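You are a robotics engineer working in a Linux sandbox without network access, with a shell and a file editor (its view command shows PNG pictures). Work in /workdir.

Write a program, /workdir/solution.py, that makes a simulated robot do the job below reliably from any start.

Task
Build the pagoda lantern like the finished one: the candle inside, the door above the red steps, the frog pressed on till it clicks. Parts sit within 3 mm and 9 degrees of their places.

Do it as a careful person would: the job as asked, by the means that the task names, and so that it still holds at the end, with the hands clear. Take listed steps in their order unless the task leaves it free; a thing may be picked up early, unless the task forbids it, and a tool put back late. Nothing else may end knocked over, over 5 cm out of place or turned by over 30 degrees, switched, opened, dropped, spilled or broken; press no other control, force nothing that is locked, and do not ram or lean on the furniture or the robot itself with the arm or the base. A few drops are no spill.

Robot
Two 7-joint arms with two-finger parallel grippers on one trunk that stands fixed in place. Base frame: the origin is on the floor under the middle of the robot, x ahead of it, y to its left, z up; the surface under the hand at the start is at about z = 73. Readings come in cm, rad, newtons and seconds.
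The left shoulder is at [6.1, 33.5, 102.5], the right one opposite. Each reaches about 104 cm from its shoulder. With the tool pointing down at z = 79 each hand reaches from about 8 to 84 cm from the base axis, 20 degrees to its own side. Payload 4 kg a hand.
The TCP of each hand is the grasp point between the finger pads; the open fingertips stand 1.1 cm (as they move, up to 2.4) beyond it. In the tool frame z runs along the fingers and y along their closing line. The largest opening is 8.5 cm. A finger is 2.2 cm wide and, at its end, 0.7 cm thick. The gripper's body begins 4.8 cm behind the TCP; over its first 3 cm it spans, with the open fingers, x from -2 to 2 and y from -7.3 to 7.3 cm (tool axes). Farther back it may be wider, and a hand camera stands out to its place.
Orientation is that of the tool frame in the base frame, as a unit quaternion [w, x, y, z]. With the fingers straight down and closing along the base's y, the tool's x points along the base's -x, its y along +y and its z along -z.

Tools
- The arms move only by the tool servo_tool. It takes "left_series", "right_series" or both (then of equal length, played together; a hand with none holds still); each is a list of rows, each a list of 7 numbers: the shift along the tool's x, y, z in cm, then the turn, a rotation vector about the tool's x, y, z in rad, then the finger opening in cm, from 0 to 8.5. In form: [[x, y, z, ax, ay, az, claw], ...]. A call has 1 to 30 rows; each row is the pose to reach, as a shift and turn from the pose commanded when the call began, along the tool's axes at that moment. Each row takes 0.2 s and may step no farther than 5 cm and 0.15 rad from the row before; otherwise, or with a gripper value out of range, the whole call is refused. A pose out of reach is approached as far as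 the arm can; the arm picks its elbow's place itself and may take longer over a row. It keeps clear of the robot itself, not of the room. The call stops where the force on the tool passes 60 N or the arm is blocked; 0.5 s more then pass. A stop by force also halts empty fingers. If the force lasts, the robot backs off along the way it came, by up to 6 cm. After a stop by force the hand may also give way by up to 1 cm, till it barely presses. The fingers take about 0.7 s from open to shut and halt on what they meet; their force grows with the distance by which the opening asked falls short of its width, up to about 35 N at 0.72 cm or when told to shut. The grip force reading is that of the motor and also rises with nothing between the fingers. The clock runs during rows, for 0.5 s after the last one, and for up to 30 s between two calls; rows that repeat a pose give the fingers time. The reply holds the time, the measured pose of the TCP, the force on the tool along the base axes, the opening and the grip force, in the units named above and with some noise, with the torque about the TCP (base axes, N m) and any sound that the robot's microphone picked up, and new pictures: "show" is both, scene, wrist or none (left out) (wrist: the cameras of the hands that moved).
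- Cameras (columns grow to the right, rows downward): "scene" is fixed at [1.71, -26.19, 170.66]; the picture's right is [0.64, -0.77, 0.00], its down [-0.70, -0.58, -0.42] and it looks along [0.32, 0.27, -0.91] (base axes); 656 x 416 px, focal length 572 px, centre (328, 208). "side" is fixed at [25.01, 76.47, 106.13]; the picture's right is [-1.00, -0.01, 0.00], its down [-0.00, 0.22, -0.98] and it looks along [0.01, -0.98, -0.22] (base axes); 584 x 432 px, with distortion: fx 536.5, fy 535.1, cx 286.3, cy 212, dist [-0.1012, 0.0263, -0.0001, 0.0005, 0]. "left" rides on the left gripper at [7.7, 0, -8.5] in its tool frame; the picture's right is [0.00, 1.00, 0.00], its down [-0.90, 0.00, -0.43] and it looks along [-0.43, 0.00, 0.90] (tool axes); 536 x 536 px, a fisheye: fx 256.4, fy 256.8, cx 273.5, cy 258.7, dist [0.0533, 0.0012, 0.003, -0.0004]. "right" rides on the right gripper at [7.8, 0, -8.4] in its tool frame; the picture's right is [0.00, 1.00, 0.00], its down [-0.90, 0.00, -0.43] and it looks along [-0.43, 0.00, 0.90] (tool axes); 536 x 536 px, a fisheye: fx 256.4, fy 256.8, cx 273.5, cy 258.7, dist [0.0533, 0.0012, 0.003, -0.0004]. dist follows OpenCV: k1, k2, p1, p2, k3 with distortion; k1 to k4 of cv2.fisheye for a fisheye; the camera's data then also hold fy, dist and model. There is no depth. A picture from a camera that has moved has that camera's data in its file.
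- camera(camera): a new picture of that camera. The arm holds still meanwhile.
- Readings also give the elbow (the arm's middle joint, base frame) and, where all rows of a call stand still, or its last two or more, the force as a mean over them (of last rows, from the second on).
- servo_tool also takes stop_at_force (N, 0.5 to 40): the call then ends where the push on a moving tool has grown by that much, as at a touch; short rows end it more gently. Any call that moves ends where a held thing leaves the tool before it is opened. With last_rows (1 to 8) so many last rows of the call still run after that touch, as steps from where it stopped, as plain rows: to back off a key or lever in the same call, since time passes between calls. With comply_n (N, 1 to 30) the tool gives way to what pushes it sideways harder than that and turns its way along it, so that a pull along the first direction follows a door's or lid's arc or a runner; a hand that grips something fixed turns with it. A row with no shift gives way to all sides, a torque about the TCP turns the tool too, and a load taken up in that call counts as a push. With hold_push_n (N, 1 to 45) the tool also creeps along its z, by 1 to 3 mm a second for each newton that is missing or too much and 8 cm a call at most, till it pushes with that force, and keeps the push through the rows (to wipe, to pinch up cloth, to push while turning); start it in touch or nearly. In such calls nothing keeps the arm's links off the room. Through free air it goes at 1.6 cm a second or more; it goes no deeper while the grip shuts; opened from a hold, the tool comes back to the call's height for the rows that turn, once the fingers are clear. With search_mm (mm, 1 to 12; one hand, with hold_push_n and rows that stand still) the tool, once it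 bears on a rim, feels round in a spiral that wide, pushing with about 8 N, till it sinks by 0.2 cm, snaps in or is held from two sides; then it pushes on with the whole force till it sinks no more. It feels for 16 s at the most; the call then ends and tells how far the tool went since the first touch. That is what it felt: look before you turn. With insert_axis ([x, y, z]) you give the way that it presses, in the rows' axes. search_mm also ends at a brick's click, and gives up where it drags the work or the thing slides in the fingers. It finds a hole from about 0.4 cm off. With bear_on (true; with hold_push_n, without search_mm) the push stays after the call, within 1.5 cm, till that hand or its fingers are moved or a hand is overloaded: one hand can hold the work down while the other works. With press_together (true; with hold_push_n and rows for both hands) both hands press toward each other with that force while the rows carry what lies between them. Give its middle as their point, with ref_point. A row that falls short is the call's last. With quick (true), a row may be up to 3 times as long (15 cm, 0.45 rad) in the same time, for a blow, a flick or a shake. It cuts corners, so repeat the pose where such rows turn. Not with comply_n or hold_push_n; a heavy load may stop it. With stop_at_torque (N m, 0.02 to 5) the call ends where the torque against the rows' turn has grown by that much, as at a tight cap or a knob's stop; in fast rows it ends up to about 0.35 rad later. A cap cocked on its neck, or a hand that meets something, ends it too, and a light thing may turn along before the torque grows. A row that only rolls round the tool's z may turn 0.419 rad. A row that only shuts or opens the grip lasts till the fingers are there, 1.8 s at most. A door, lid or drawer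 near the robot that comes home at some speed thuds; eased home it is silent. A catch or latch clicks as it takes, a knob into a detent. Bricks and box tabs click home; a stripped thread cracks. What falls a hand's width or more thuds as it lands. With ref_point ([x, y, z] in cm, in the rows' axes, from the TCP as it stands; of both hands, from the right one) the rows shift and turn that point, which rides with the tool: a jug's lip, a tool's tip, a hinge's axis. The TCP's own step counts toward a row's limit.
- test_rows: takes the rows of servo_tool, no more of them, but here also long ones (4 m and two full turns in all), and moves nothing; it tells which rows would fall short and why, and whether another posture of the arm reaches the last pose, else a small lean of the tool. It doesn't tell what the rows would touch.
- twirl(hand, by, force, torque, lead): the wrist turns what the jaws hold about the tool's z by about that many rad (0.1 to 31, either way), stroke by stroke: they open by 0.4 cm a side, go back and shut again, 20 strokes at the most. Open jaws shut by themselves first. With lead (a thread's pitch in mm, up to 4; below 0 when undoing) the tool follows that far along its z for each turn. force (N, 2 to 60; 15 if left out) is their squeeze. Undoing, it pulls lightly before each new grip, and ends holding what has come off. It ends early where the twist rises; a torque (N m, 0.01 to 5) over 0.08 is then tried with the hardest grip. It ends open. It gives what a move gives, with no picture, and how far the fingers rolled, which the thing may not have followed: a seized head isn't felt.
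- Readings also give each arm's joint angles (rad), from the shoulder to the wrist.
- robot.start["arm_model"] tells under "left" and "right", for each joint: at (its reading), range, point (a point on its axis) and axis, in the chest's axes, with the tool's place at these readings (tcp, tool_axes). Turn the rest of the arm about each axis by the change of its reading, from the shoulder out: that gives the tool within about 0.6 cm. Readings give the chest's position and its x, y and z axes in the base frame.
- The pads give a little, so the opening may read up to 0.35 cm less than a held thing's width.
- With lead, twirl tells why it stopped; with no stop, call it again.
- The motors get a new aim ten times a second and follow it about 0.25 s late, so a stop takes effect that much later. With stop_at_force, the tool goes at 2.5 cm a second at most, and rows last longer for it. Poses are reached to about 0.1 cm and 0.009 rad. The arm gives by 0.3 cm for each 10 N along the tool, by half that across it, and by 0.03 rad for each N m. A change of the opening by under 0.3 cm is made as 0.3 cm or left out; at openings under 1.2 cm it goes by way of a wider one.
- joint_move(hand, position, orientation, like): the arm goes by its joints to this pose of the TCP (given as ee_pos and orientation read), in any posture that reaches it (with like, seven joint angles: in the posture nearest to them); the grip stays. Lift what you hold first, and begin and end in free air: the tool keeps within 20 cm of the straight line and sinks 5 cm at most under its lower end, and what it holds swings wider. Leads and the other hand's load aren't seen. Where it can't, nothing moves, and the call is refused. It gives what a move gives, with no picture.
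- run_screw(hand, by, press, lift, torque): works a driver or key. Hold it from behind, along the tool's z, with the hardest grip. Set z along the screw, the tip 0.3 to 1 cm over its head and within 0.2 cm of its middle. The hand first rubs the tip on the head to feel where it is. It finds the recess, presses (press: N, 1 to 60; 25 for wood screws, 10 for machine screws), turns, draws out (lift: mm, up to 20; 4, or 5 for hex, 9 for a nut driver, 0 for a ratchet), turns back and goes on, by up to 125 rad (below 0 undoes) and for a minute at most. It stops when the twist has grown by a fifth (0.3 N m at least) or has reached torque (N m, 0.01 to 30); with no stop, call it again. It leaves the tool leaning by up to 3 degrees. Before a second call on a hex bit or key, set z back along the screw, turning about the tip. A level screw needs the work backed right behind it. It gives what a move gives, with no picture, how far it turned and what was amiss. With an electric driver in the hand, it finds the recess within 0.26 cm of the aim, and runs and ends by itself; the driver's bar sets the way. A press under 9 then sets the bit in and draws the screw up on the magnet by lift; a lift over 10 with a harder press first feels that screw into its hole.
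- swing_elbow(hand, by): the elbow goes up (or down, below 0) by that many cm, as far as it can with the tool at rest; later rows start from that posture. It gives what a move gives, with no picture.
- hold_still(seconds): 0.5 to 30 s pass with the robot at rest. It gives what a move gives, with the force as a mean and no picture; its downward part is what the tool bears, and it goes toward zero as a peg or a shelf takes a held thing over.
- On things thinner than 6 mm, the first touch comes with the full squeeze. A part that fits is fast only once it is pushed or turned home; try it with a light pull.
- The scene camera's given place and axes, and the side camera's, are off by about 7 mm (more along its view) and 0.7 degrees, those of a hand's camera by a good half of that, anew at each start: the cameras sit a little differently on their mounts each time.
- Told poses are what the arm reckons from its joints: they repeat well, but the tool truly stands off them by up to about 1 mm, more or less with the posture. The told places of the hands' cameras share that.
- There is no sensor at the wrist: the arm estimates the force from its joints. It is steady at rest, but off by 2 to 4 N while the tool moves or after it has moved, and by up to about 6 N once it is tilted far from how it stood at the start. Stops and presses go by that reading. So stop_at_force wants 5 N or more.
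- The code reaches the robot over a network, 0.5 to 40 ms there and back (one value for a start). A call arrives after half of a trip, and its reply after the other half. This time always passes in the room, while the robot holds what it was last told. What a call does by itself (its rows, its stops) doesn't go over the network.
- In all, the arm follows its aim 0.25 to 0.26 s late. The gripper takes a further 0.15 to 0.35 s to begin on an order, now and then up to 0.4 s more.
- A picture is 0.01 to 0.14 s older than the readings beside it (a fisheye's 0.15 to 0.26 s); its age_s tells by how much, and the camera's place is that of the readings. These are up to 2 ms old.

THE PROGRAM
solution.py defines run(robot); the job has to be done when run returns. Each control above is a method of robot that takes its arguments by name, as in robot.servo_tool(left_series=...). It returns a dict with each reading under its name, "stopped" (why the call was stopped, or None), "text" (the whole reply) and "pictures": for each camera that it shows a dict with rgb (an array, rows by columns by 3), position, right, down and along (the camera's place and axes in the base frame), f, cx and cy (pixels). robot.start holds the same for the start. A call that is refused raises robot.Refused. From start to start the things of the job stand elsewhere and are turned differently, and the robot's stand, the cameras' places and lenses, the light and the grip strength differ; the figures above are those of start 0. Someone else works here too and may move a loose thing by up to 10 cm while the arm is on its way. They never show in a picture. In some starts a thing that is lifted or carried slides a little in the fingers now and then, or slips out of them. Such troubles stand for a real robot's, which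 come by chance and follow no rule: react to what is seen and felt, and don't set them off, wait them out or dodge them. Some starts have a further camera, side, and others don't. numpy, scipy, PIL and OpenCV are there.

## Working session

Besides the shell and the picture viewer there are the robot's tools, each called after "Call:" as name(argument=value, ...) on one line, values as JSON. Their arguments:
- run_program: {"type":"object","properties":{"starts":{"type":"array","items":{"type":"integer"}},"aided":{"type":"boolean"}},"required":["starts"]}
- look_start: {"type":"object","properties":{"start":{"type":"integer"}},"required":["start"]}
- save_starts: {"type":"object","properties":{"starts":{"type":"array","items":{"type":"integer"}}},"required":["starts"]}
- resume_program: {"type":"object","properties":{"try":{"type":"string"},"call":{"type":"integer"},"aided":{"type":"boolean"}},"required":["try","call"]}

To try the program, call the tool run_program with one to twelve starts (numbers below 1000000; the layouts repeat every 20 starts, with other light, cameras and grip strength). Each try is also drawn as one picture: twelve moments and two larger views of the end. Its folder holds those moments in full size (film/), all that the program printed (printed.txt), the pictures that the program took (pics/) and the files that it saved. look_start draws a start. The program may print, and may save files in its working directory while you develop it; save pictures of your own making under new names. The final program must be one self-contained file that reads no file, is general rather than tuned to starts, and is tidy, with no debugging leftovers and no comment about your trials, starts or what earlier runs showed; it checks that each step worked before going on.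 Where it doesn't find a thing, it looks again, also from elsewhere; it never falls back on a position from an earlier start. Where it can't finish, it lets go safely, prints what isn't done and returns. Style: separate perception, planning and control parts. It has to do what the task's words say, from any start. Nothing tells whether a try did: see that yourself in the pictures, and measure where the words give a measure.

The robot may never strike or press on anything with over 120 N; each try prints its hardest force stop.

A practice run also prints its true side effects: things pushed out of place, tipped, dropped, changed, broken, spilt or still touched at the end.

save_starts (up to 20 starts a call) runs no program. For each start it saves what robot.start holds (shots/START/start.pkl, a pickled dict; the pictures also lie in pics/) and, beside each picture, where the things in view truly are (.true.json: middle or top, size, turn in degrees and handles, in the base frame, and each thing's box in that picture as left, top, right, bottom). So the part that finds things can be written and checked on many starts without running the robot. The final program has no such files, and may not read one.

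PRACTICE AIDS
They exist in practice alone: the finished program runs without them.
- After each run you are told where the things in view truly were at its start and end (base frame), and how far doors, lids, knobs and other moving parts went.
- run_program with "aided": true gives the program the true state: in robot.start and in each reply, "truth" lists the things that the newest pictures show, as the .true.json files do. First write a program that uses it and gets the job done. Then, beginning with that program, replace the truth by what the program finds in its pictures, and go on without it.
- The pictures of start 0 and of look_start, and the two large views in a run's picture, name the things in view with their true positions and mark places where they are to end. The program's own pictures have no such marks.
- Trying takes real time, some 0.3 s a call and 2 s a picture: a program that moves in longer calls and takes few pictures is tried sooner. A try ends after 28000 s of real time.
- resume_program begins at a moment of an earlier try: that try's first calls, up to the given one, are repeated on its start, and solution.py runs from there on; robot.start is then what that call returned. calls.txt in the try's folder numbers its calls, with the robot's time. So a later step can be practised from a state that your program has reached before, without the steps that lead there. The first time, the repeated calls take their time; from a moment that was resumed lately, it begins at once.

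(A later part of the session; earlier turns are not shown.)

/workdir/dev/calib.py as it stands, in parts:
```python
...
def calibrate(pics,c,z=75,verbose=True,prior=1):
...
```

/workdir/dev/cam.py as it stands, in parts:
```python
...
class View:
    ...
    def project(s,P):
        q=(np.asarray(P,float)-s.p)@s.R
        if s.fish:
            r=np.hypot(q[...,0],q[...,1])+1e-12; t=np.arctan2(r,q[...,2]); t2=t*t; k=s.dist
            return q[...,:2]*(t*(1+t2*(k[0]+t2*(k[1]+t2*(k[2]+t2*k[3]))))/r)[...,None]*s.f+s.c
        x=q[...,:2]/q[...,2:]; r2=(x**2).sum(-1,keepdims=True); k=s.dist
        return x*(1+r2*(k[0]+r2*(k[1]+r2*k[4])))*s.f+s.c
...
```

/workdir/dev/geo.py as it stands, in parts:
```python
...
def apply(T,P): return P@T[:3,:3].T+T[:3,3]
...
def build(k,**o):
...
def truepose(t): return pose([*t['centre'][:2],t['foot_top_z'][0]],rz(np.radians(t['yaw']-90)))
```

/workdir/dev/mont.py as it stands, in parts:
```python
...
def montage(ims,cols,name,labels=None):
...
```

View /workdir/pics/m.png

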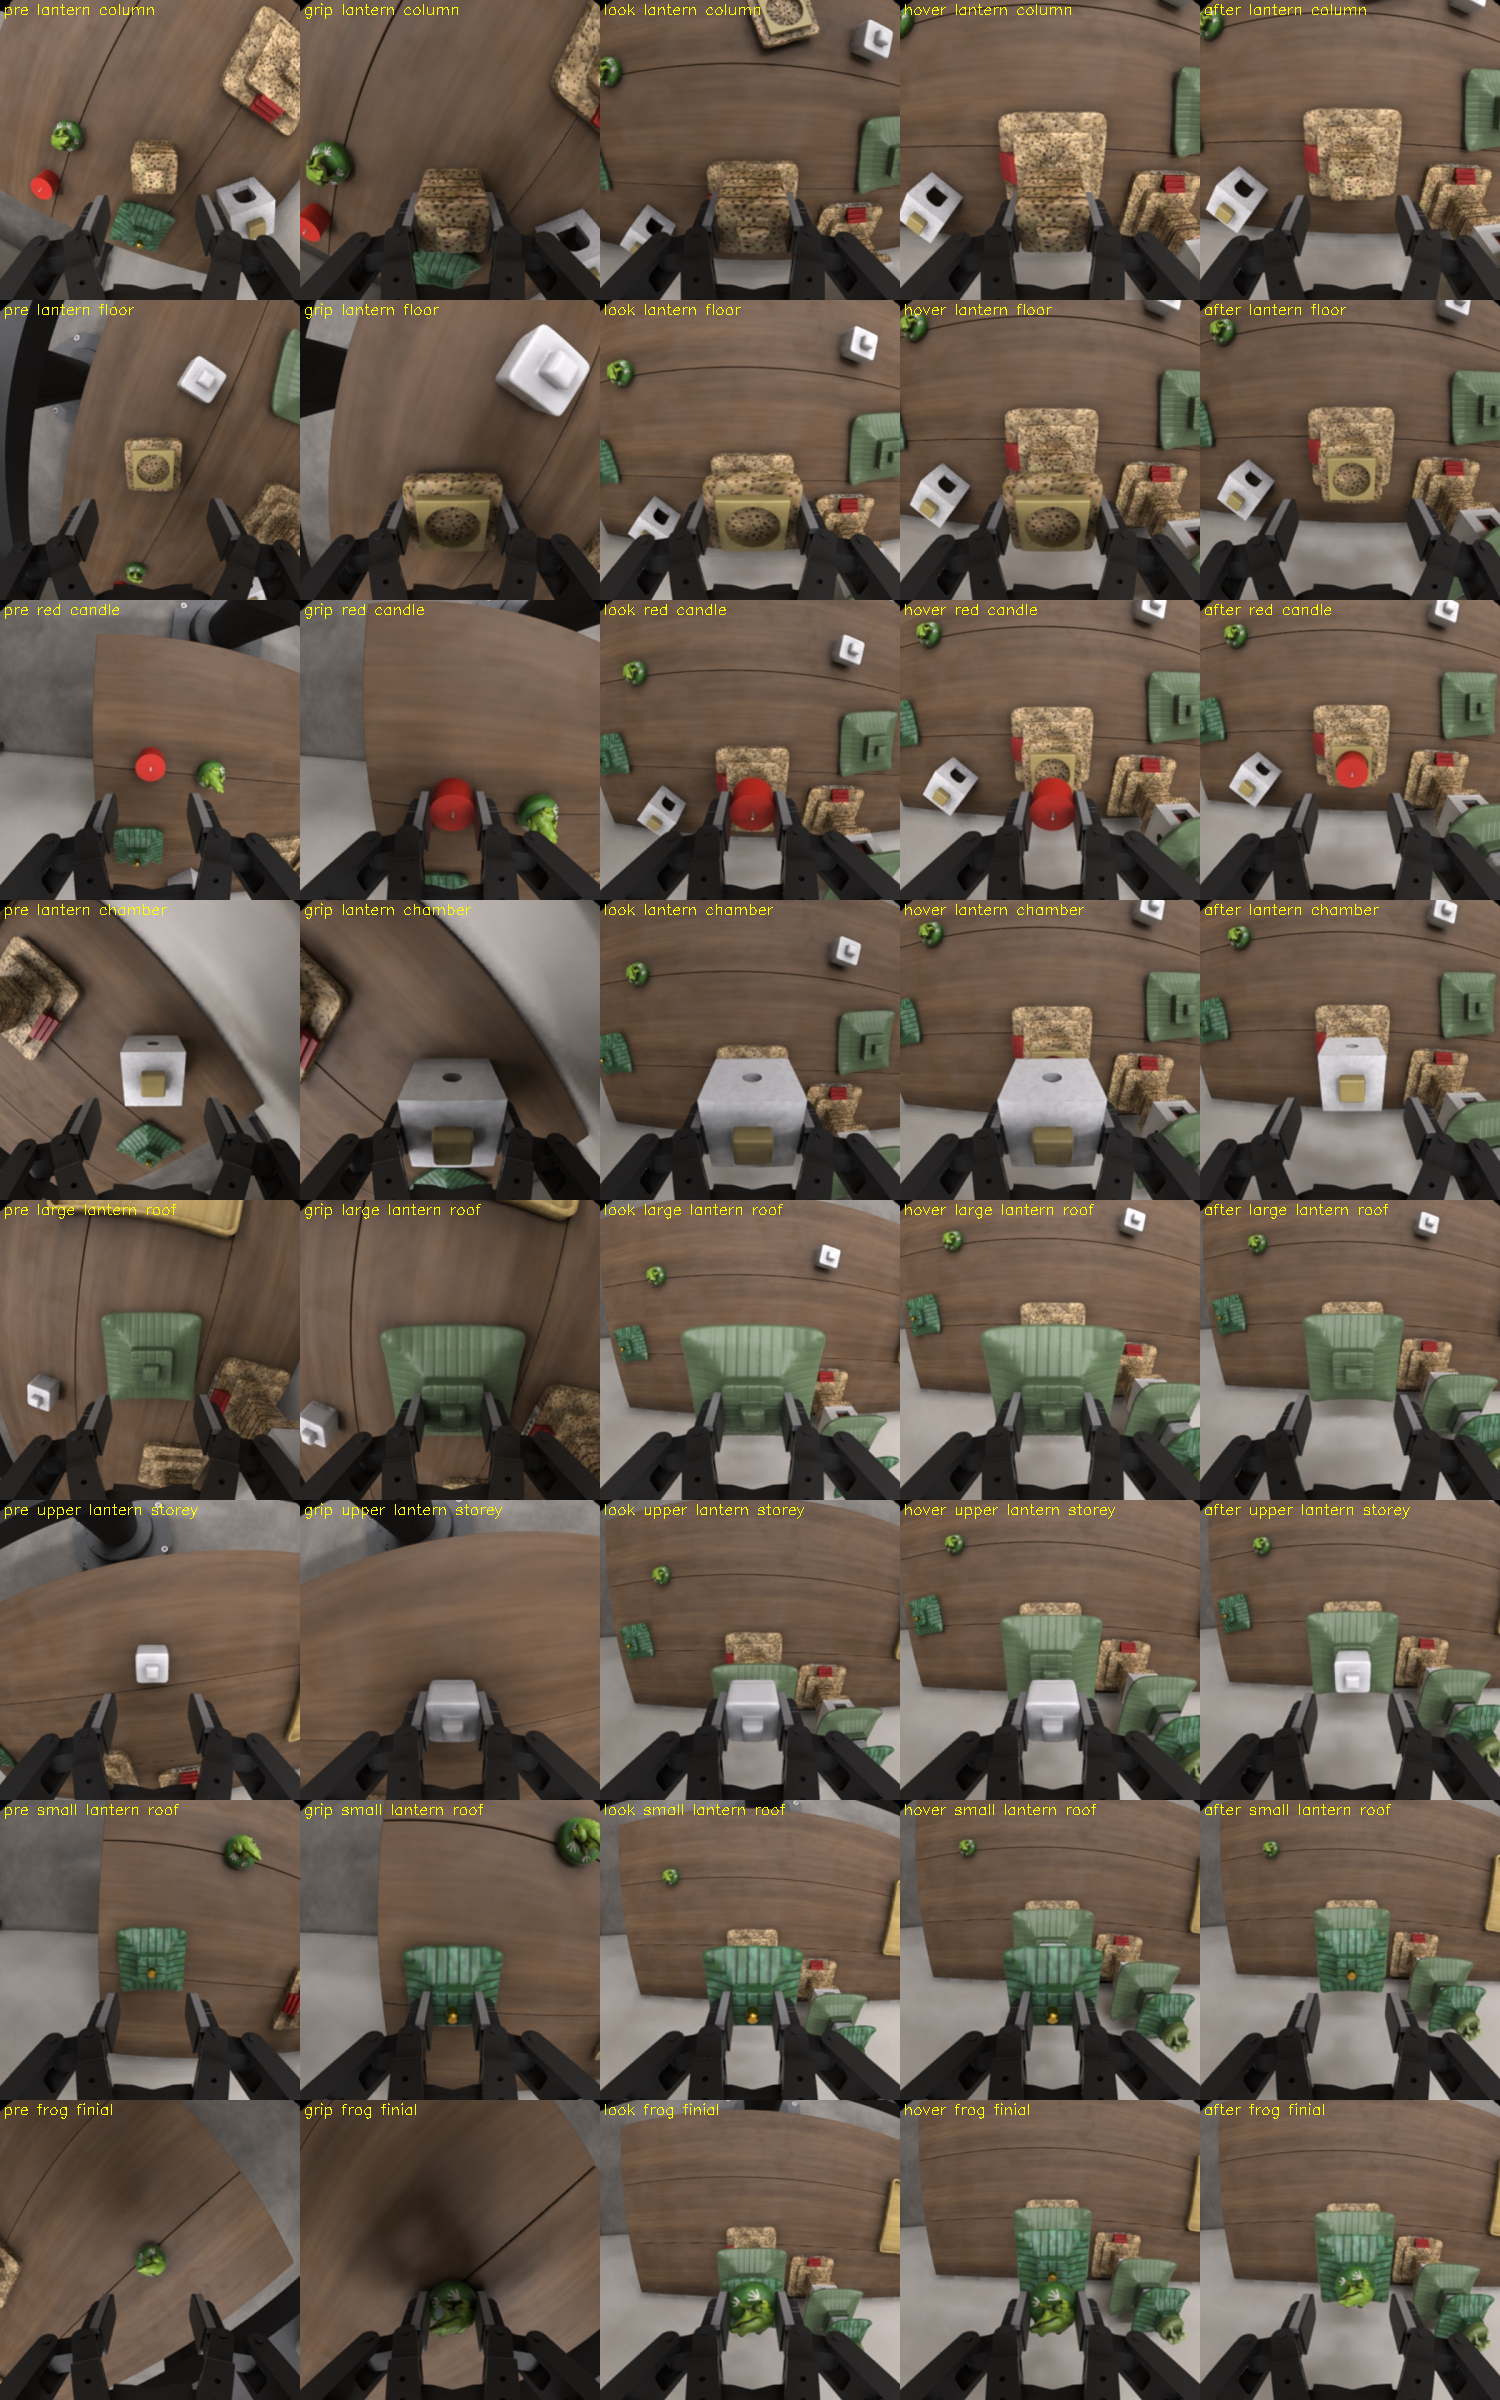

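```bash
cd /workdir; cat > dev/colors.py <<'E'
import sys; sys.path.insert(0,'/workdir/dev')
import pickle,glob,json; from geo import *; from calib import *; from mont import *
def label(v,T):
    L=np.full((536,536),-1,np.int8); items=[]
    for t in T:
        if t['name'] in TRUE and t['tilt']<2:
            for m,P in build(TRUE[t['name']]): items.append((np.linalg.norm(np.array(t['centre'])-v.p),len(items),m,apply(truepose(t),P),TRUE[t['name']]))
    for d,k,m,P,n in sorted(items,key=lambda i:(-i[0],i[1])):
        h=cv2.convexHull(v.project(P).astype(np.float32)); cv2.fillConvexPoly(L,np.round(h*16).astype(np.int32),int(m),shift=4)
    return L
if __name__=='__main__':
    fx={}
    for s in (1,2,8,9,10,11,12,34):
        S=pickle.load(open(f'runs/009_start{s}/shots.pkl','rb'))
        cal=[x for x in S if x['tag']=='cal']
        c=cal[0]['pose'][0]
        fx[s]=calibrate([x['pic'] for x in cal],c)
    pickle.dump(fx,open('dev/fix9.pkl','wb'))
    ims=[];lab=[]
    for s in range(20):
        st=pickle.load(open(f'shots/{s}/start.pkl','rb'))
        for h in ('left','right'):
            ims.append(cv2.resize(st['pictures'][h]['rgb'],(200,200),interpolation=cv2.INTER_AREA)); lab.append(f'{s}{h[0]}')
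    montage(ims,8,'pics/m.png',lab)
E
python dev/colors.py; python - <<'E'
import pickle
S=pickle.load(open('/workdir/runs/009_start1/shots.pkl','rb'))
print(S[0]['truth'][:2]); print({k:v for k,v in S[0]['pic'].items() if k!='rgb'})
st=pickle.load(open('/workdir/shots/0/start.pkl','rb')); print(st['arm_model']); print(st.keys())
E
```

```text
n 847 med 0.25 fix [ 0.008  0.004 -0.172] [ 0.54 -0.51  0.1 ]
n 558 med 0.37 fix [0.026 0.323 0.202] [0.17 0.15 0.48]
n 1326 med 0.17 fix [ 0.136  0.265 -0.598] [ 0.04  0.15 -0.09]
[{'name': 'lantern plinth', 'centre': [63.7, -3.7, 74.8], 'size': [11.0, 11.1, 3.7], 'yaw': -18.0, 'tilt': 0, 'foot_top_z': [73.0, 76.7]}, {'name': 'lantern column', 'centre': [42.6, -0.7, 75.7], 'size': [4.2, 4.2, 5.5], 'yaw': -105.0, 'tilt': 0, 'foot_top_z': [73.0, 78.5]}]
{'position': array([ 32.33, -24.06, 114.19]), 'right': array([-7.0e-04,  1.0e+00, -5.1e-03]), 'down': array([0.7613, 0.0038, 0.6483]), 'along': array([ 0.6483, -0.0035, -0.7613]), 'f': 256.4, 'cx': 273.5, 'cy': 258.7, 'fy': 256.8, 'dist': array([ 0.0533,  0.0012,  0.003 , -0.0004]), 'model': 'fisheye', 'age_s': 0.236}
{'left': {'at': [0.24696, 0.42342, -0.47229, 1.41476, 0.19268, 1.34931, 2.41571], 'range': [[-3.05433, 3.05433], [-2.19911, 2.19911], [-3.05433, 3.05433], [0.03491, 2.53073], [-3.05433, 3.05433], [-2.04204, 2.04204], [-3.05433, 3.05433]], 'point': [[6.0, 33.0, -12.84], [6.13, 33.52, 0.0], [14.67, 32.03, 19.18], [22.66, 29.43, 38.48], [37.47, 15.45, 34.02], [45.19, 8.58, 31.69], [45.17, 8.57, 14.94]], 'axis': [[0.0, 0.0, -1.0], [0.2444, 0.9697, 0.0], [0.3984, -0.1004, 0.9117], [0.6198, 0.7622, -0.1869], [0.7298, -0.6474, -0.2198], [0.6636, 0.7481, -0.0002], [-0.0003, 0.0, -1.0]], 'slides': [False, False, False, False, False, False, False], 'tcp': [45.17, 8.57, 0.74], 'tool_axes':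 [[-1.0, -0.0003, 0.0003], [-0.0003, 1.0, 0.0], [-0.0003, 0.0, -1.0]]}, 'right': {'at': [-0.93009, 0.62535, -1.61286, 1.59122, 0.62518, 1.57865, 2.45481], 'range': [[-3.05433, 3.05433], [-2.19911, 2.19911], [-3.05433, 3.05433], [0.03491, 2.53073], [-3.05433, 3.05433], [-2.04204, 2.04204], [-3.05433, 3.05433]], 'point': [[6.0, -33.0, -12.84], [5.57, -33.32, 0.0], [12.42, -43.58, 17.06], [19.45, -53.05, 34.48], [35.24, -39.44, 35.03], [43.42, -32.71, 35.11], [43.42, -32.7, 18.37]], 'axis': [[0.0, 0.0, 1.0], [0.8017, 0.5977, 0.0], [-0.3499, 0.4694, -0.8107], [-0.5179, 0.6242, 0.5849], [-0.7733, -0.634, -0.0081], [-0.634, 0.7733, -0.0004], [-0.0005, 0.0001, 1.0]], 'slides': [False, False, False, False, False, False, False], 'tcp': [43.42, -32.7, 4.16], 'tool_axes': [[-1.0, 0.0, -0.0005], [0.0, 1.0, -0.0001], [0.0005, -0.0001, -1.0]]}}
dict_keys(['stopped', 'text', 't', 'left_ee_pos', 'left_orientation', 'left_ft_force', 'left_torque', 'left_grip_width', 'left_grip_force', 'left_joint angles', 'left_elbow', 'right_ee_pos', 'right_orientation', 'right_ft_force', 'right_torque', 'right_grip_width', 'right_grip_force', 'right_joint angles', 'right_elbow', 'chest position', 'chest axes', 'pictures', 'arm_model'])/workdir/dev/calib.py:32: RuntimeWarning: invalid value encountered in divide
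  out.append(e/np.sqrt((np.cross(t,a)**2).sum(1)+(np.cross(t,b)**2).sum(1))*256*1.41)
Traceback (most recent call last):
  File "/workdir/dev/colors.py", line 17, in <module>
    fx[s]=calibrate([x['pic'] for x in cal],c)
          ~~~~~~~~~^^^^^^^^^^^^^^^^^^^^^^^^^^^
  File "/workdir/dev/calib.py", line 36, in calibrate
    for fs in (3,.5): x=least_squares(res,x,loss='cauchy',f_scale=fs,x_scale=[1,1,1,.02,.02,.02]).x
                        ~~~~~~~~~~~~~^^^^^^^^^^^^^^^^^^^^^^^^^^^^^^^^^^^^^^^^^^^^^^^^^^^^^^^^^^^^
ValueError: Residuals are not finite in the initial point.
```

View /workdir/pics/m.png

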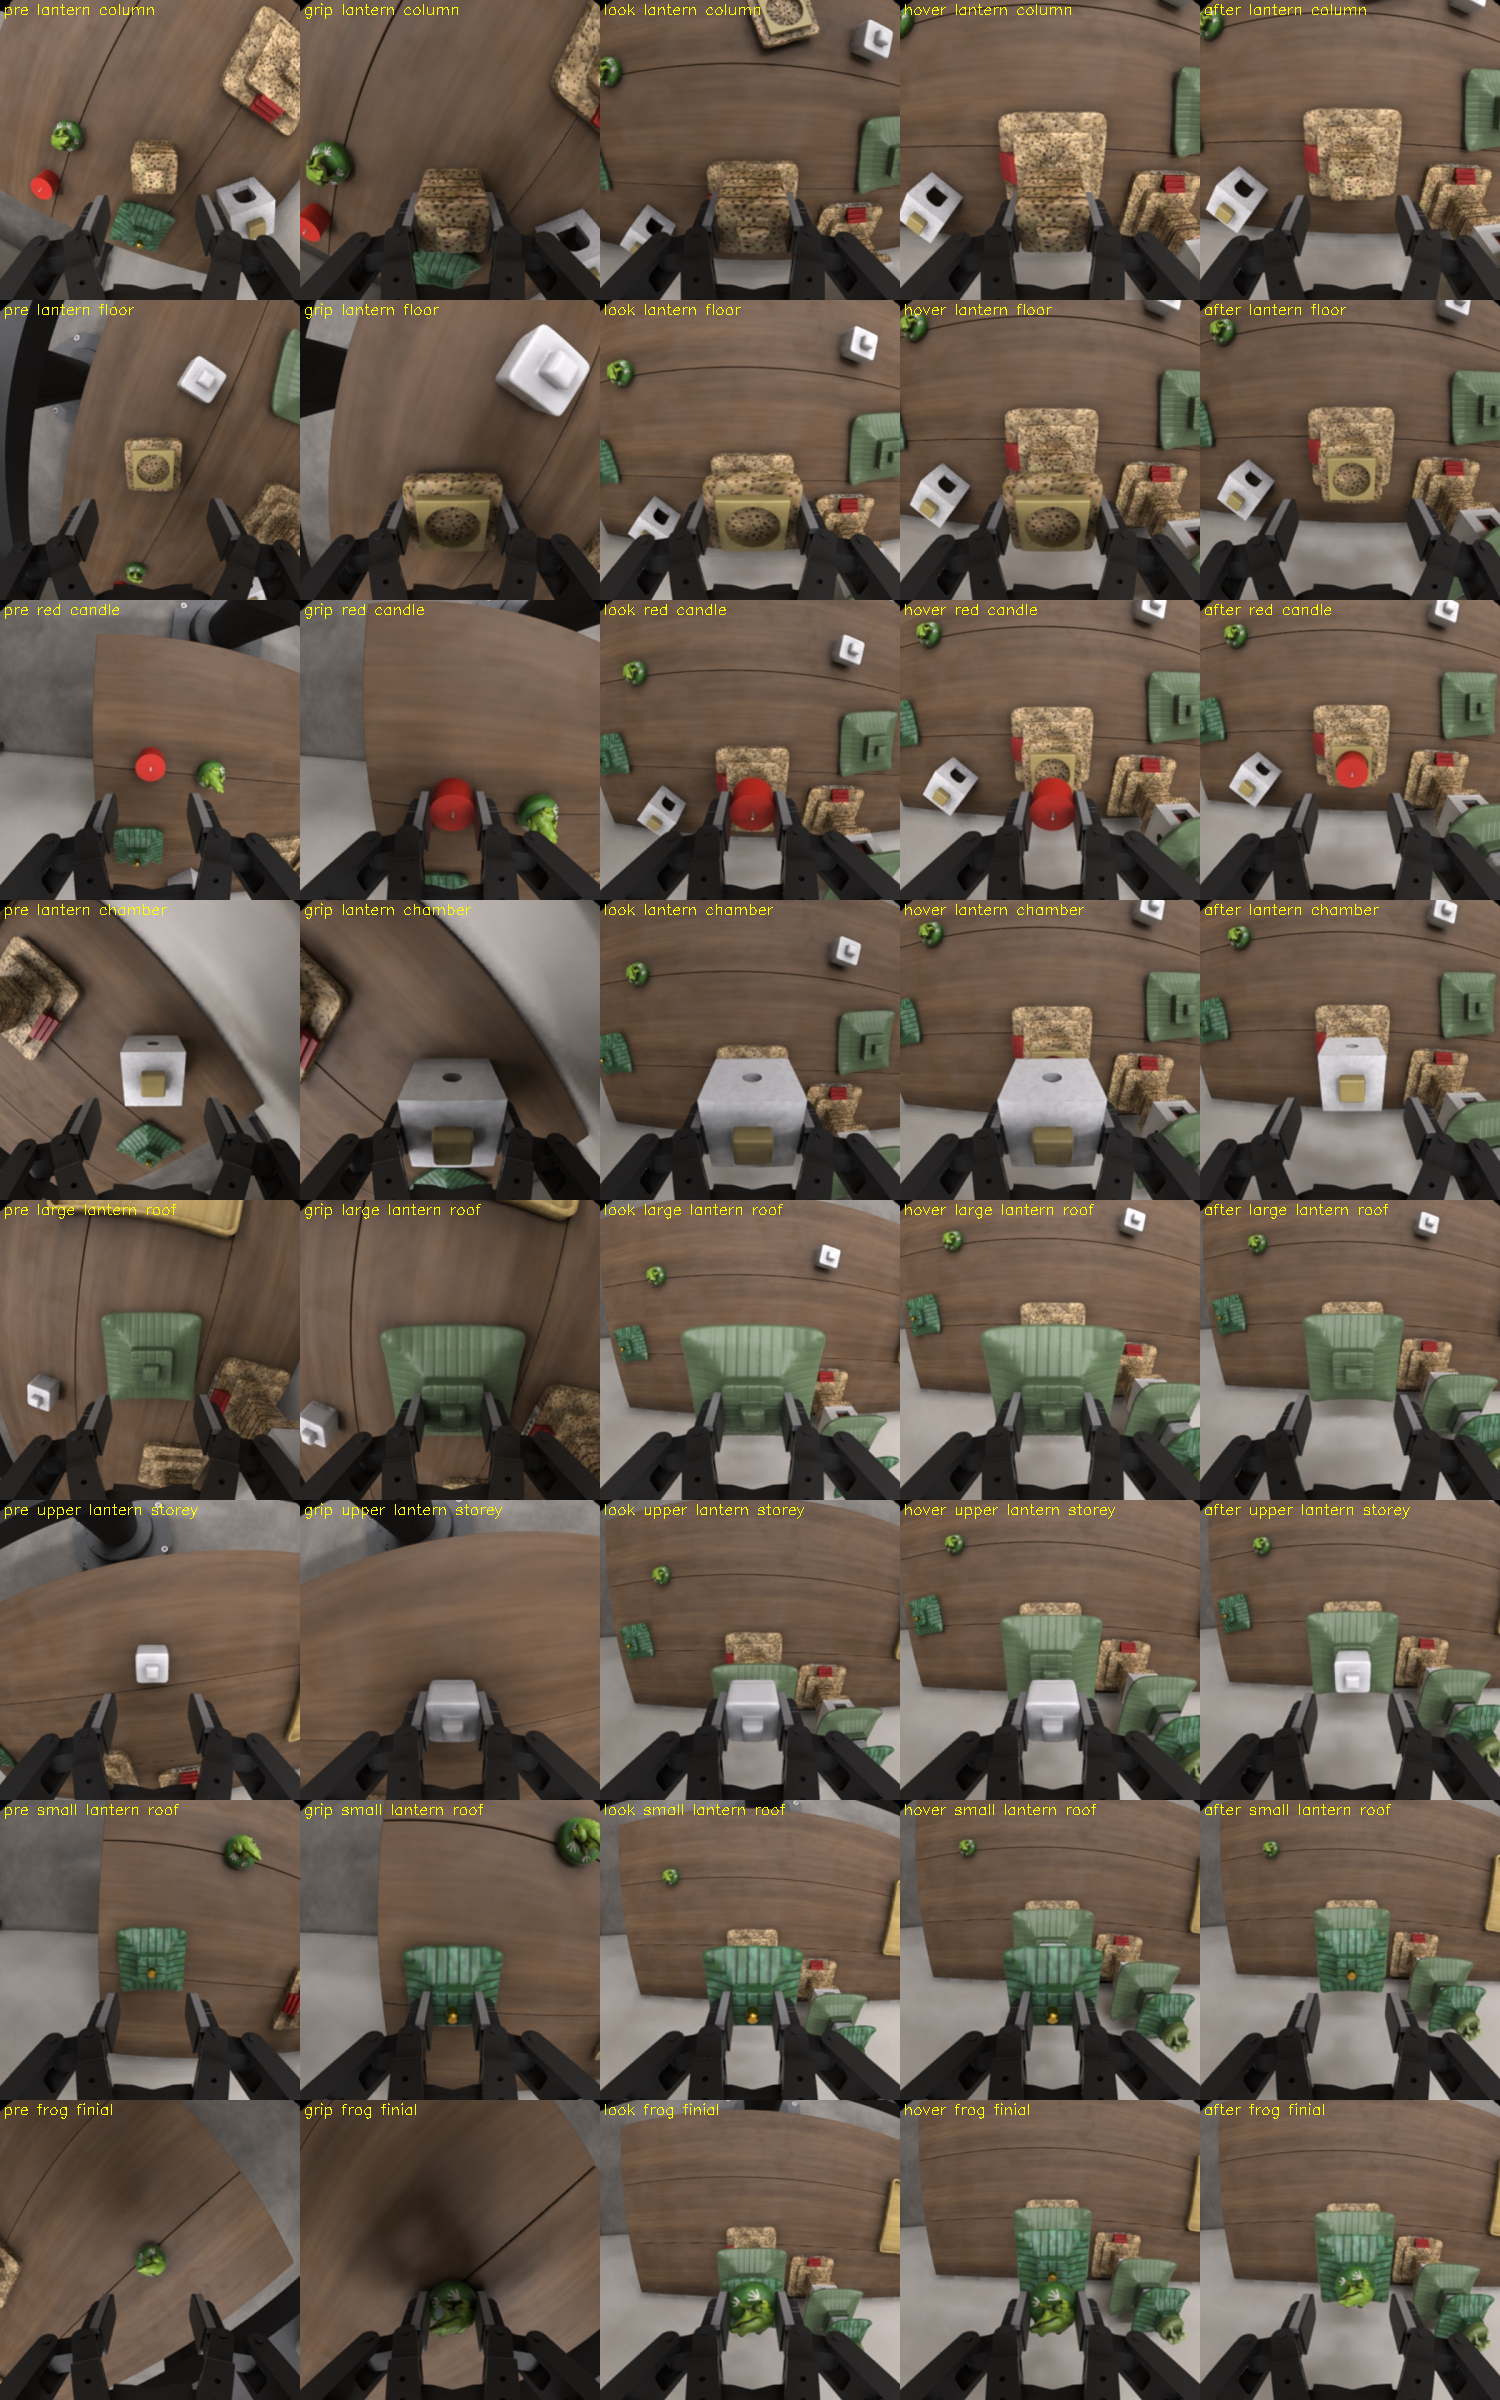

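```bash
cd /workdir; head -20 runs/009_start9/printed.txt; head -24 runs/009_start9/calls.txt | cut -c1-260; python - <<'E'
import pickle,numpy as np
np.set_printoptions(precision=2,suppress=True)
for s in (9,12):
  S=pickle.load(open(f'/workdir/runs/009_start{s}/shots.pkl','rb'))
  for x in S[:9]: print(s,x['tag'],x['pose'][0],np.array(x['q']))
E
head -20 runs/009_start12/printed.txt
```

```text
short right [40, 16, 108] [  1.1  -11.54   0.02]
short right [46.7, -16.8, 86] [-0.01  0.    1.08]
short right [46.7, -16.8, 86] [-0.02  0.03  1.09]
short right [46.7, -16.8, 92] [-0.02  0.03 -4.91]
short right [42.6, -4.7, np.float64(80.34785670536078)] [0.06       0.01       4.50214329]
antern floor 3.0 52 None -> [1.7 8.2 0.4] tilt 168 top [72.8, 76.9]
short right [np.float64(44.33), np.float64(3.48), 107] [ -0.06  -0.24 -15.33]
short right [34.4, -2.3, np.float64(81.36237582645306)] [-0.05        0.11        4.24762417]
red candle 3.0 50 thud -> [3.2 1.5 0. ] tilt 0 top [73.0, 75.4]
short right [40.2, -34.8, np.float64(89.03291665038935)] [-0.03       -0.06       -1.69291665]
short right [40.2, -34.8, np.float64(82.03291665038935)] [-0.02       -0.05        5.29708335]
tern chamber 3.0 53 None -> [ 2.6  8.8 -0.5] tilt 90 top [73.0, 78.4]
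lantern roof 18 1 thud -> [ 0.  -2.1  0. ] tilt 0 top [73.0, 77.6]
short right [36.5, 18.1, np.float64(80.95331761004103)] [ 0.02       -0.02        2.19668239]
ntern storey 3.0 53 None -> [-0.8  4.6 -0.4] tilt 90 top [73.0, 76.2]
lantern roof 18 4 thud -> [-6.1  1.4 -0.3] tilt 137 top [70.7, 78.8]
frog finial 3.0 59 None -> [ 1.1 -2.5  0. ] tilt 0 top [73.0, 76.3]
1 1.4 s servo_tool
2 4.9 s servo_tool
3 6.6 s servo_tool
4 9.8 s servo_tool
5 9.8 s camera
6 11.7 s servo_tool
7 11.8 s camera
8 13.0 s servo_tool
9 13.1 s camera
10 15.2 s servo_tool
11 17.3 s servo_tool
12 17.4 s camera
13 19.3 s servo_tool
14 19.3 s camera
15 21.9 s servo_tool
16 21.9 s camera
17 22.7 s servo_tool
18 22.7 s camera
19 23.4 s servo_tool
20 23.5 s camera
21 25.6 s servo_tool
22 27.3 s servo_tool
23 29.6 s servo_tool
24 29.6 s camera
9 survey [ 42.05 -23.92 107.88] [ 1.88  0.31  1.97  1.84 -0.33  1.18 -2.97]
9 survey [ 42.01  -3.99 108.03] [ 1.68  0.86  1.93  1.55 -0.86  1.6  -3.03]
9 survey [ 41.1    4.46 108.02] [ 1.52  1.2   2.29  1.35 -1.3   2.05 -3.06]
9 cal [ 46.7  -16.81  85.93] [ 0.95  1.19  1.47  1.49 -1.01  1.81 -2.62]
9 cal [ 46.77 -16.78  88.11] [ 1.41  1.12  1.78  2.14 -1.33  1.25 -2.34]
9 cal [ 46.69 -16.8   87.08] [ 1.16  1.65  2.25  1.98 -1.46  2.04 -3.06]
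9 cal [ 46.68 -16.77  87.09] [ 1.16  1.65  2.25  1.98 -1.46  2.04 -3.05]
9 cal [ 46.68 -16.77  87.09] [ 1.16  1.65  2.25  1.98 -1.46  2.04 -3.05]
9 pre lantern floor [42.64 -4.66 81.4 ] [ 1.42  1.28  1.61  1.8  -1.28  1.54 -2.83]
12 survey [ 41.97 -23.96 108.03] [-0.15 -0.02 -0.44  1.8   0.07  1.11  2.82]
12 survey [ 41.98  -3.95 107.91] [ 0.33  0.28 -0.64  1.51  0.4   1.26  2.11]
12 survey [ 40.05  15.96 107.93] [ 0.83  0.67 -0.59  0.92  0.6   1.56  1.86]
12 cal [46.75 -0.77 85.94] [ 0.27  0.98 -0.66  1.14  0.31  1.42  2.3 ]
12 cal [46.66 -0.68 88.07] [ 0.57  0.56 -0.36  1.79  0.73  0.71  1.74]
12 cal [46.73 -0.64 86.  ] [ 0.56  0.69 -0.18  1.5   0.14  0.96  0.8 ]
12 cal [46.69 -0.75 85.93] [ 0.81  0.68  0.24  1.52 -0.19  0.96 -0.52]
12 cal [46.69 -0.72 91.99] [ 0.58  0.61 -0.15  1.43  0.1   1.11  0.82]
12 pre lantern column [34.21 14.11 82.78] [ 0.77  0.84 -0.47  1.42  0.41  0.98  1.82]
ntern column 10 2 thud, thud, thud -> [ 13.8 -10.3 -72.9] tilt 149 top [-1.1, 6.7]
antern floor 26 1 thud -> [0. 0. 0.] tilt 0 top [73.0, 76.0]
STOPPED stopped in row 4 (right hand): the held thing left the tool; the commanded pose is now the
tern chamber 18 4 None -> [0. 0. 0.] tilt 0 top [73.0, 79.5]
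lantern roof 26 1 thud -> [0. 0. 0.] tilt 0 top [73.0, 77.2]
```

```bash
cd /workdir; python - <<'E'
import pickle,numpy as np
np.set_printoptions(precision=2,suppress=True,linewidth=200)
for s in range(40):
  st=pickle.load(open(f'shots/{s}/start.pkl','rb'))
  print(s,*[np.array(st[h+k]) for h in('left','right') for k in ('_ee_pos','_joint angles')],st['chest position'][2], '' if np.allclose(st['left_orientation'],[0,0,1,0],atol=.01) and np.allclose(st['right_orientation'],[0,0,1,0],atol=.01) else 'ORI')
E
```

```text
0 [ 45.16   8.59 103.21] [ 0.25  0.42 -0.47  1.42  0.19  1.35  2.42] [ 43.43 -32.68 106.63] [-0.93  0.62 -1.61  1.59  0.62  1.58  2.46] 102.47 
1 [ 46.17  28.81 107.03] [-0.67  0.44 -1.17  1.5   0.4   1.47  2.64] [ 42.86 -16.66 106.23] [-0.15  0.32 -0.77  1.52  0.22  1.39  2.51] 102.48 
2 [ 48.4   24.75 104.55] [-0.46  0.48 -1.02  1.47  0.41  1.42  2.57] [ 47.51 -26.25 105.1 ] [-0.61  0.58 -1.31  1.49  0.56  1.5   2.45] 102.48 
3 [ 42.74  16.95 107.07] [-0.24  0.34 -0.9   1.51  0.27  1.43  2.47] [ 53.12 -33.35  99.66] [-0.64  0.69 -1.16  1.45  0.63  1.41  2.62] 102.49 
4 [ 51.76  16.53 103.16] [-0.07  0.53 -0.71  1.32  0.35  1.41  2.52] [ 45.38 -29.78 105.48] [-0.79  0.62 -1.5   1.56  0.62  1.54  2.42] 102.48 
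5 [ 48.42  31.94 104.22] [-0.68  0.49 -1.1   1.5   0.44  1.41  2.7 ] [ 52.46 -14.23  99.85] [ 0.03  0.57 -0.61  1.34  0.33  1.33  2.5 ] 102.49 
6 [ 53.66   8.54 101.83] [ 0.22  0.62 -0.5   1.16  0.28  1.43  2.47] [ 54.84 -30.41  97.67] [-0.53  0.71 -1.07  1.43  0.63  1.37  2.58] 102.46 
7 [ 48.61  24.36 104.12] [-0.26  0.39 -0.67  1.48  0.24  1.36  2.72] [ 43.39 -15.4  106.17] [-0.1   0.34 -0.75  1.5   0.23  1.4   2.48] 102.49 
8 [ 48.22  25.04 103.68] [-0.48  0.49 -1.04  1.5   0.43  1.4   2.56] [ 45.21  -8.76 106.88] [ 0.34  0.38 -0.33  1.33  0.12  1.45  2.48] 102.48 
9 [ 53.78   7.63 102.31] [ 0.23  0.63 -0.5   1.12  0.29  1.46  2.46] [ 52.68 -43.16  97.91] [ 0.33  0.56  0.89  1.51 -0.44  1.28 -2.53] 102.49 
10 [53.52  9.54 97.34] [ 0.19  0.63 -0.49  1.28  0.29  1.3   2.46] [ 45.46 -29.76 104.34] [-0.79  0.65 -1.51  1.59  0.65  1.52  2.4 ] 102.47 
11 [57.38 30.04 98.73] [-0.49  0.79 -1.14  1.3   0.7   1.47  2.56] [ 43.82 -13.92 106.6 ] [-0.02  0.35 -0.7   1.45  0.22  1.42  2.46] 102.48 
12 [ 49.19  23.07 101.19] [-0.25  0.44 -0.72  1.52  0.3   1.29  2.64] [ 44.78 -10.3  105.56] [ 0.18  0.39 -0.52  1.4   0.19  1.41  2.44] 102.47 
13 [52.85 12.41 99.89] [ 0.07  0.59 -0.6   1.3   0.33  1.35  2.47] [ 47.08 -41.54 103.06] [ 0.45  0.36  0.92  1.6  -0.29  1.33 -2.64] 102.47 
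14 [ 47.72  25.97 101.12] [-0.51  0.5  -1.04  1.58  0.45  1.32  2.55] [ 51.3  -18.   103.79] [-0.15  0.53 -0.8   1.34  0.37  1.42  2.51] 102.49 
15 [37.59  0.68 97.66] [ 0.89  0.4   0.14  1.59 -0.06  1.16  2.4 ] [ 42.26 -34.24 107.51] [ 2.05 -0.67  1.35  1.66  0.65  1.64  2.43] 102.48 
16 [ 52.62  13.59 101.97] [ 0.03  0.57 -0.64  1.28  0.33  1.4   2.49] [ 49.99 -21.49 105.67] [-0.3   0.49 -0.9   1.37  0.38  1.46  2.55] 102.5 
17 [50.94 18.76 99.17] [-0.13  0.52 -0.69  1.47  0.34  1.27  2.54] [ 49.35 -22.78 103.05] [-0.44  0.58 -1.14  1.46  0.52  1.43  2.44] 102.47 
18 [ 37.56   1.94 104.03] [ 0.47  0.37 -0.45  1.46  0.16  1.35  2.22] [ 56.94 -43.75 100.06] [ 0.36  0.72  1.12  1.31 -0.64  1.49 -2.44] 102.48 
19 [ 51.5   17.56 101.23] [-0.13  0.55 -0.76  1.39  0.38  1.35  2.5 ] [ 50.84 -19.2  101.98] [-0.23  0.55 -0.89  1.41  0.43  1.38  2.48] 102.48 
20 [ 45.     9.31 106.83] [ 0.29  0.38 -0.38  1.34  0.14  1.45  2.48] [ 47.39 -26.61 106.11] [-0.64  0.59 -1.35  1.47  0.57  1.53  2.44] 102.48 
21 [53.32 32.93 99.18] [-0.55  0.61 -0.94  1.45  0.5   1.33  2.72] [ 44.22 -12.56 104.2 ] [ 0.02  0.39 -0.69  1.48  0.25  1.36  2.42] 102.49 
22 [ 51.86  16.26 100.79] [-0.04  0.54 -0.66  1.37  0.33  1.34  2.52] [ 50.34 -20.51 100.05] [-0.27  0.54 -0.87  1.49  0.42  1.31  2.5 ] 102.5 
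23 [ 51.03  18.6  104.78] [-0.11  0.48 -0.68  1.33  0.3   1.43  2.58] [ 48.87 -23.82  99.84] [-0.43  0.54 -1.02  1.56  0.47  1.3   2.49] 102.48 
24 [ 45.06   9.21 106.78] [ 0.29  0.38 -0.39  1.34  0.14  1.45  2.47] [ 49.02 -23.47  99.93] [-0.43  0.56 -1.04  1.55  0.49  1.31  2.47] 102.48 
25 [ 49.42  22.6  102.17] [-0.14  0.41 -0.55  1.49  0.22  1.3   2.71] [ 51.3  -17.99  98.84] [-0.16  0.56 -0.79  1.45  0.41  1.29  2.48] 102.48 
26 [ 53.03  11.76 102.46] [ 0.11  0.58 -0.57  1.22  0.3   1.42  2.49] [ 46.75 -27.74 105.73] [-0.69  0.6  -1.41  1.51  0.59  1.53  2.43] 102.49 
27 [ 43.91  13.7  107.91] [ 0.1   0.32 -0.52  1.42  0.15  1.45  2.52] [ 50.34 -20.54  98.17] [-0.27  0.56 -0.88  1.52  0.45  1.26  2.48] 102.48 
28 [50.52 37.18 98.73] [ 0.48  0.47  0.87  1.6  -0.37  1.25 -2.69] [ 51.06 -18.63 100.46] [-0.19  0.55 -0.83  1.43  0.41  1.33  2.48] 102.49 
29 [53.13 11.44 99.17] [ 0.12  0.6  -0.56  1.29  0.31  1.33  2.47] [ 50.18 -44.47 105.39] [ 0.41  0.5   1.1   1.42 -0.44  1.49 -2.47] 102.48 
30 [53.71  8.19 98.8 ] [ 0.21  0.64 -0.5   1.22  0.3   1.35  2.45] [ 46.58 -28.07 105.86] [-0.71  0.6  -1.42  1.51  0.59  1.53  2.44] 102.46 
31 [ 50.24  20.79 102.14] [-0.15  0.46 -0.66  1.45  0.28  1.33  2.62] [ 51.38 -17.83 104.79] [-0.17  0.54 -0.84  1.31  0.4   1.46  2.49] 102.49 
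32 [ 46.81  27.63 106.48] [-0.62  0.46 -1.16  1.49  0.43  1.47  2.59] [ 50.48 -20.12 103.2 ] [-0.29  0.55 -0.97  1.4   0.45  1.42  2.47] 102.47 
33 [ 44.98   9.41 104.32] [ 0.24  0.4  -0.45  1.41  0.17  1.37  2.44] [ 48.84 -39.34 105.96] [ 0.49  0.38  0.95  1.48 -0.31  1.44 -2.68] 102.47 
34 [ 46.78  27.6  101.88] [-0.68  0.62 -1.35  1.6   0.61  1.42  2.42] [ 51.69 -16.77 103.7 ] [-0.11  0.55 -0.79  1.31  0.38  1.44  2.49] 102.49 
35 [ 37.65   0.5  102.1 ] [ 0.83  0.37  0.04  1.49 -0.02  1.29  2.36] [ 42.96 -33.38 108.19] [ 2.1  -0.67  1.36  1.62  0.66  1.66  2.42] 102.48 
36 [ 43.86  13.73 105.99] [ 0.08  0.33 -0.55  1.47  0.17  1.4   2.51] [ 49.87 -31.69 104.06] [-0.67  0.57 -1.18  1.46  0.53  1.46  2.63] 102.48 
37 [ 52.29  14.66 101.49] [ 0.01  0.56 -0.64  1.32  0.33  1.37  2.51] [ 49.42 -22.6   99.51] [-0.41  0.58 -1.05  1.54  0.51  1.32  2.44] 102.5 
38 [ 53.63   8.72 100.77] [ 0.18  0.63 -0.55  1.19  0.32  1.41  2.45] [ 46.63 -41.92 107.21] [ 0.5   0.34  1.02  1.5  -0.29  1.46 -2.61] 102.48 
39 [ 47.24  26.9  107.68] [-0.52  0.41 -1.01  1.44  0.35  1.48  2.66] [ 50.79 -19.28 100.41] [-0.24  0.56 -0.89  1.45  0.44  1.34  2.47] 102.46 
```

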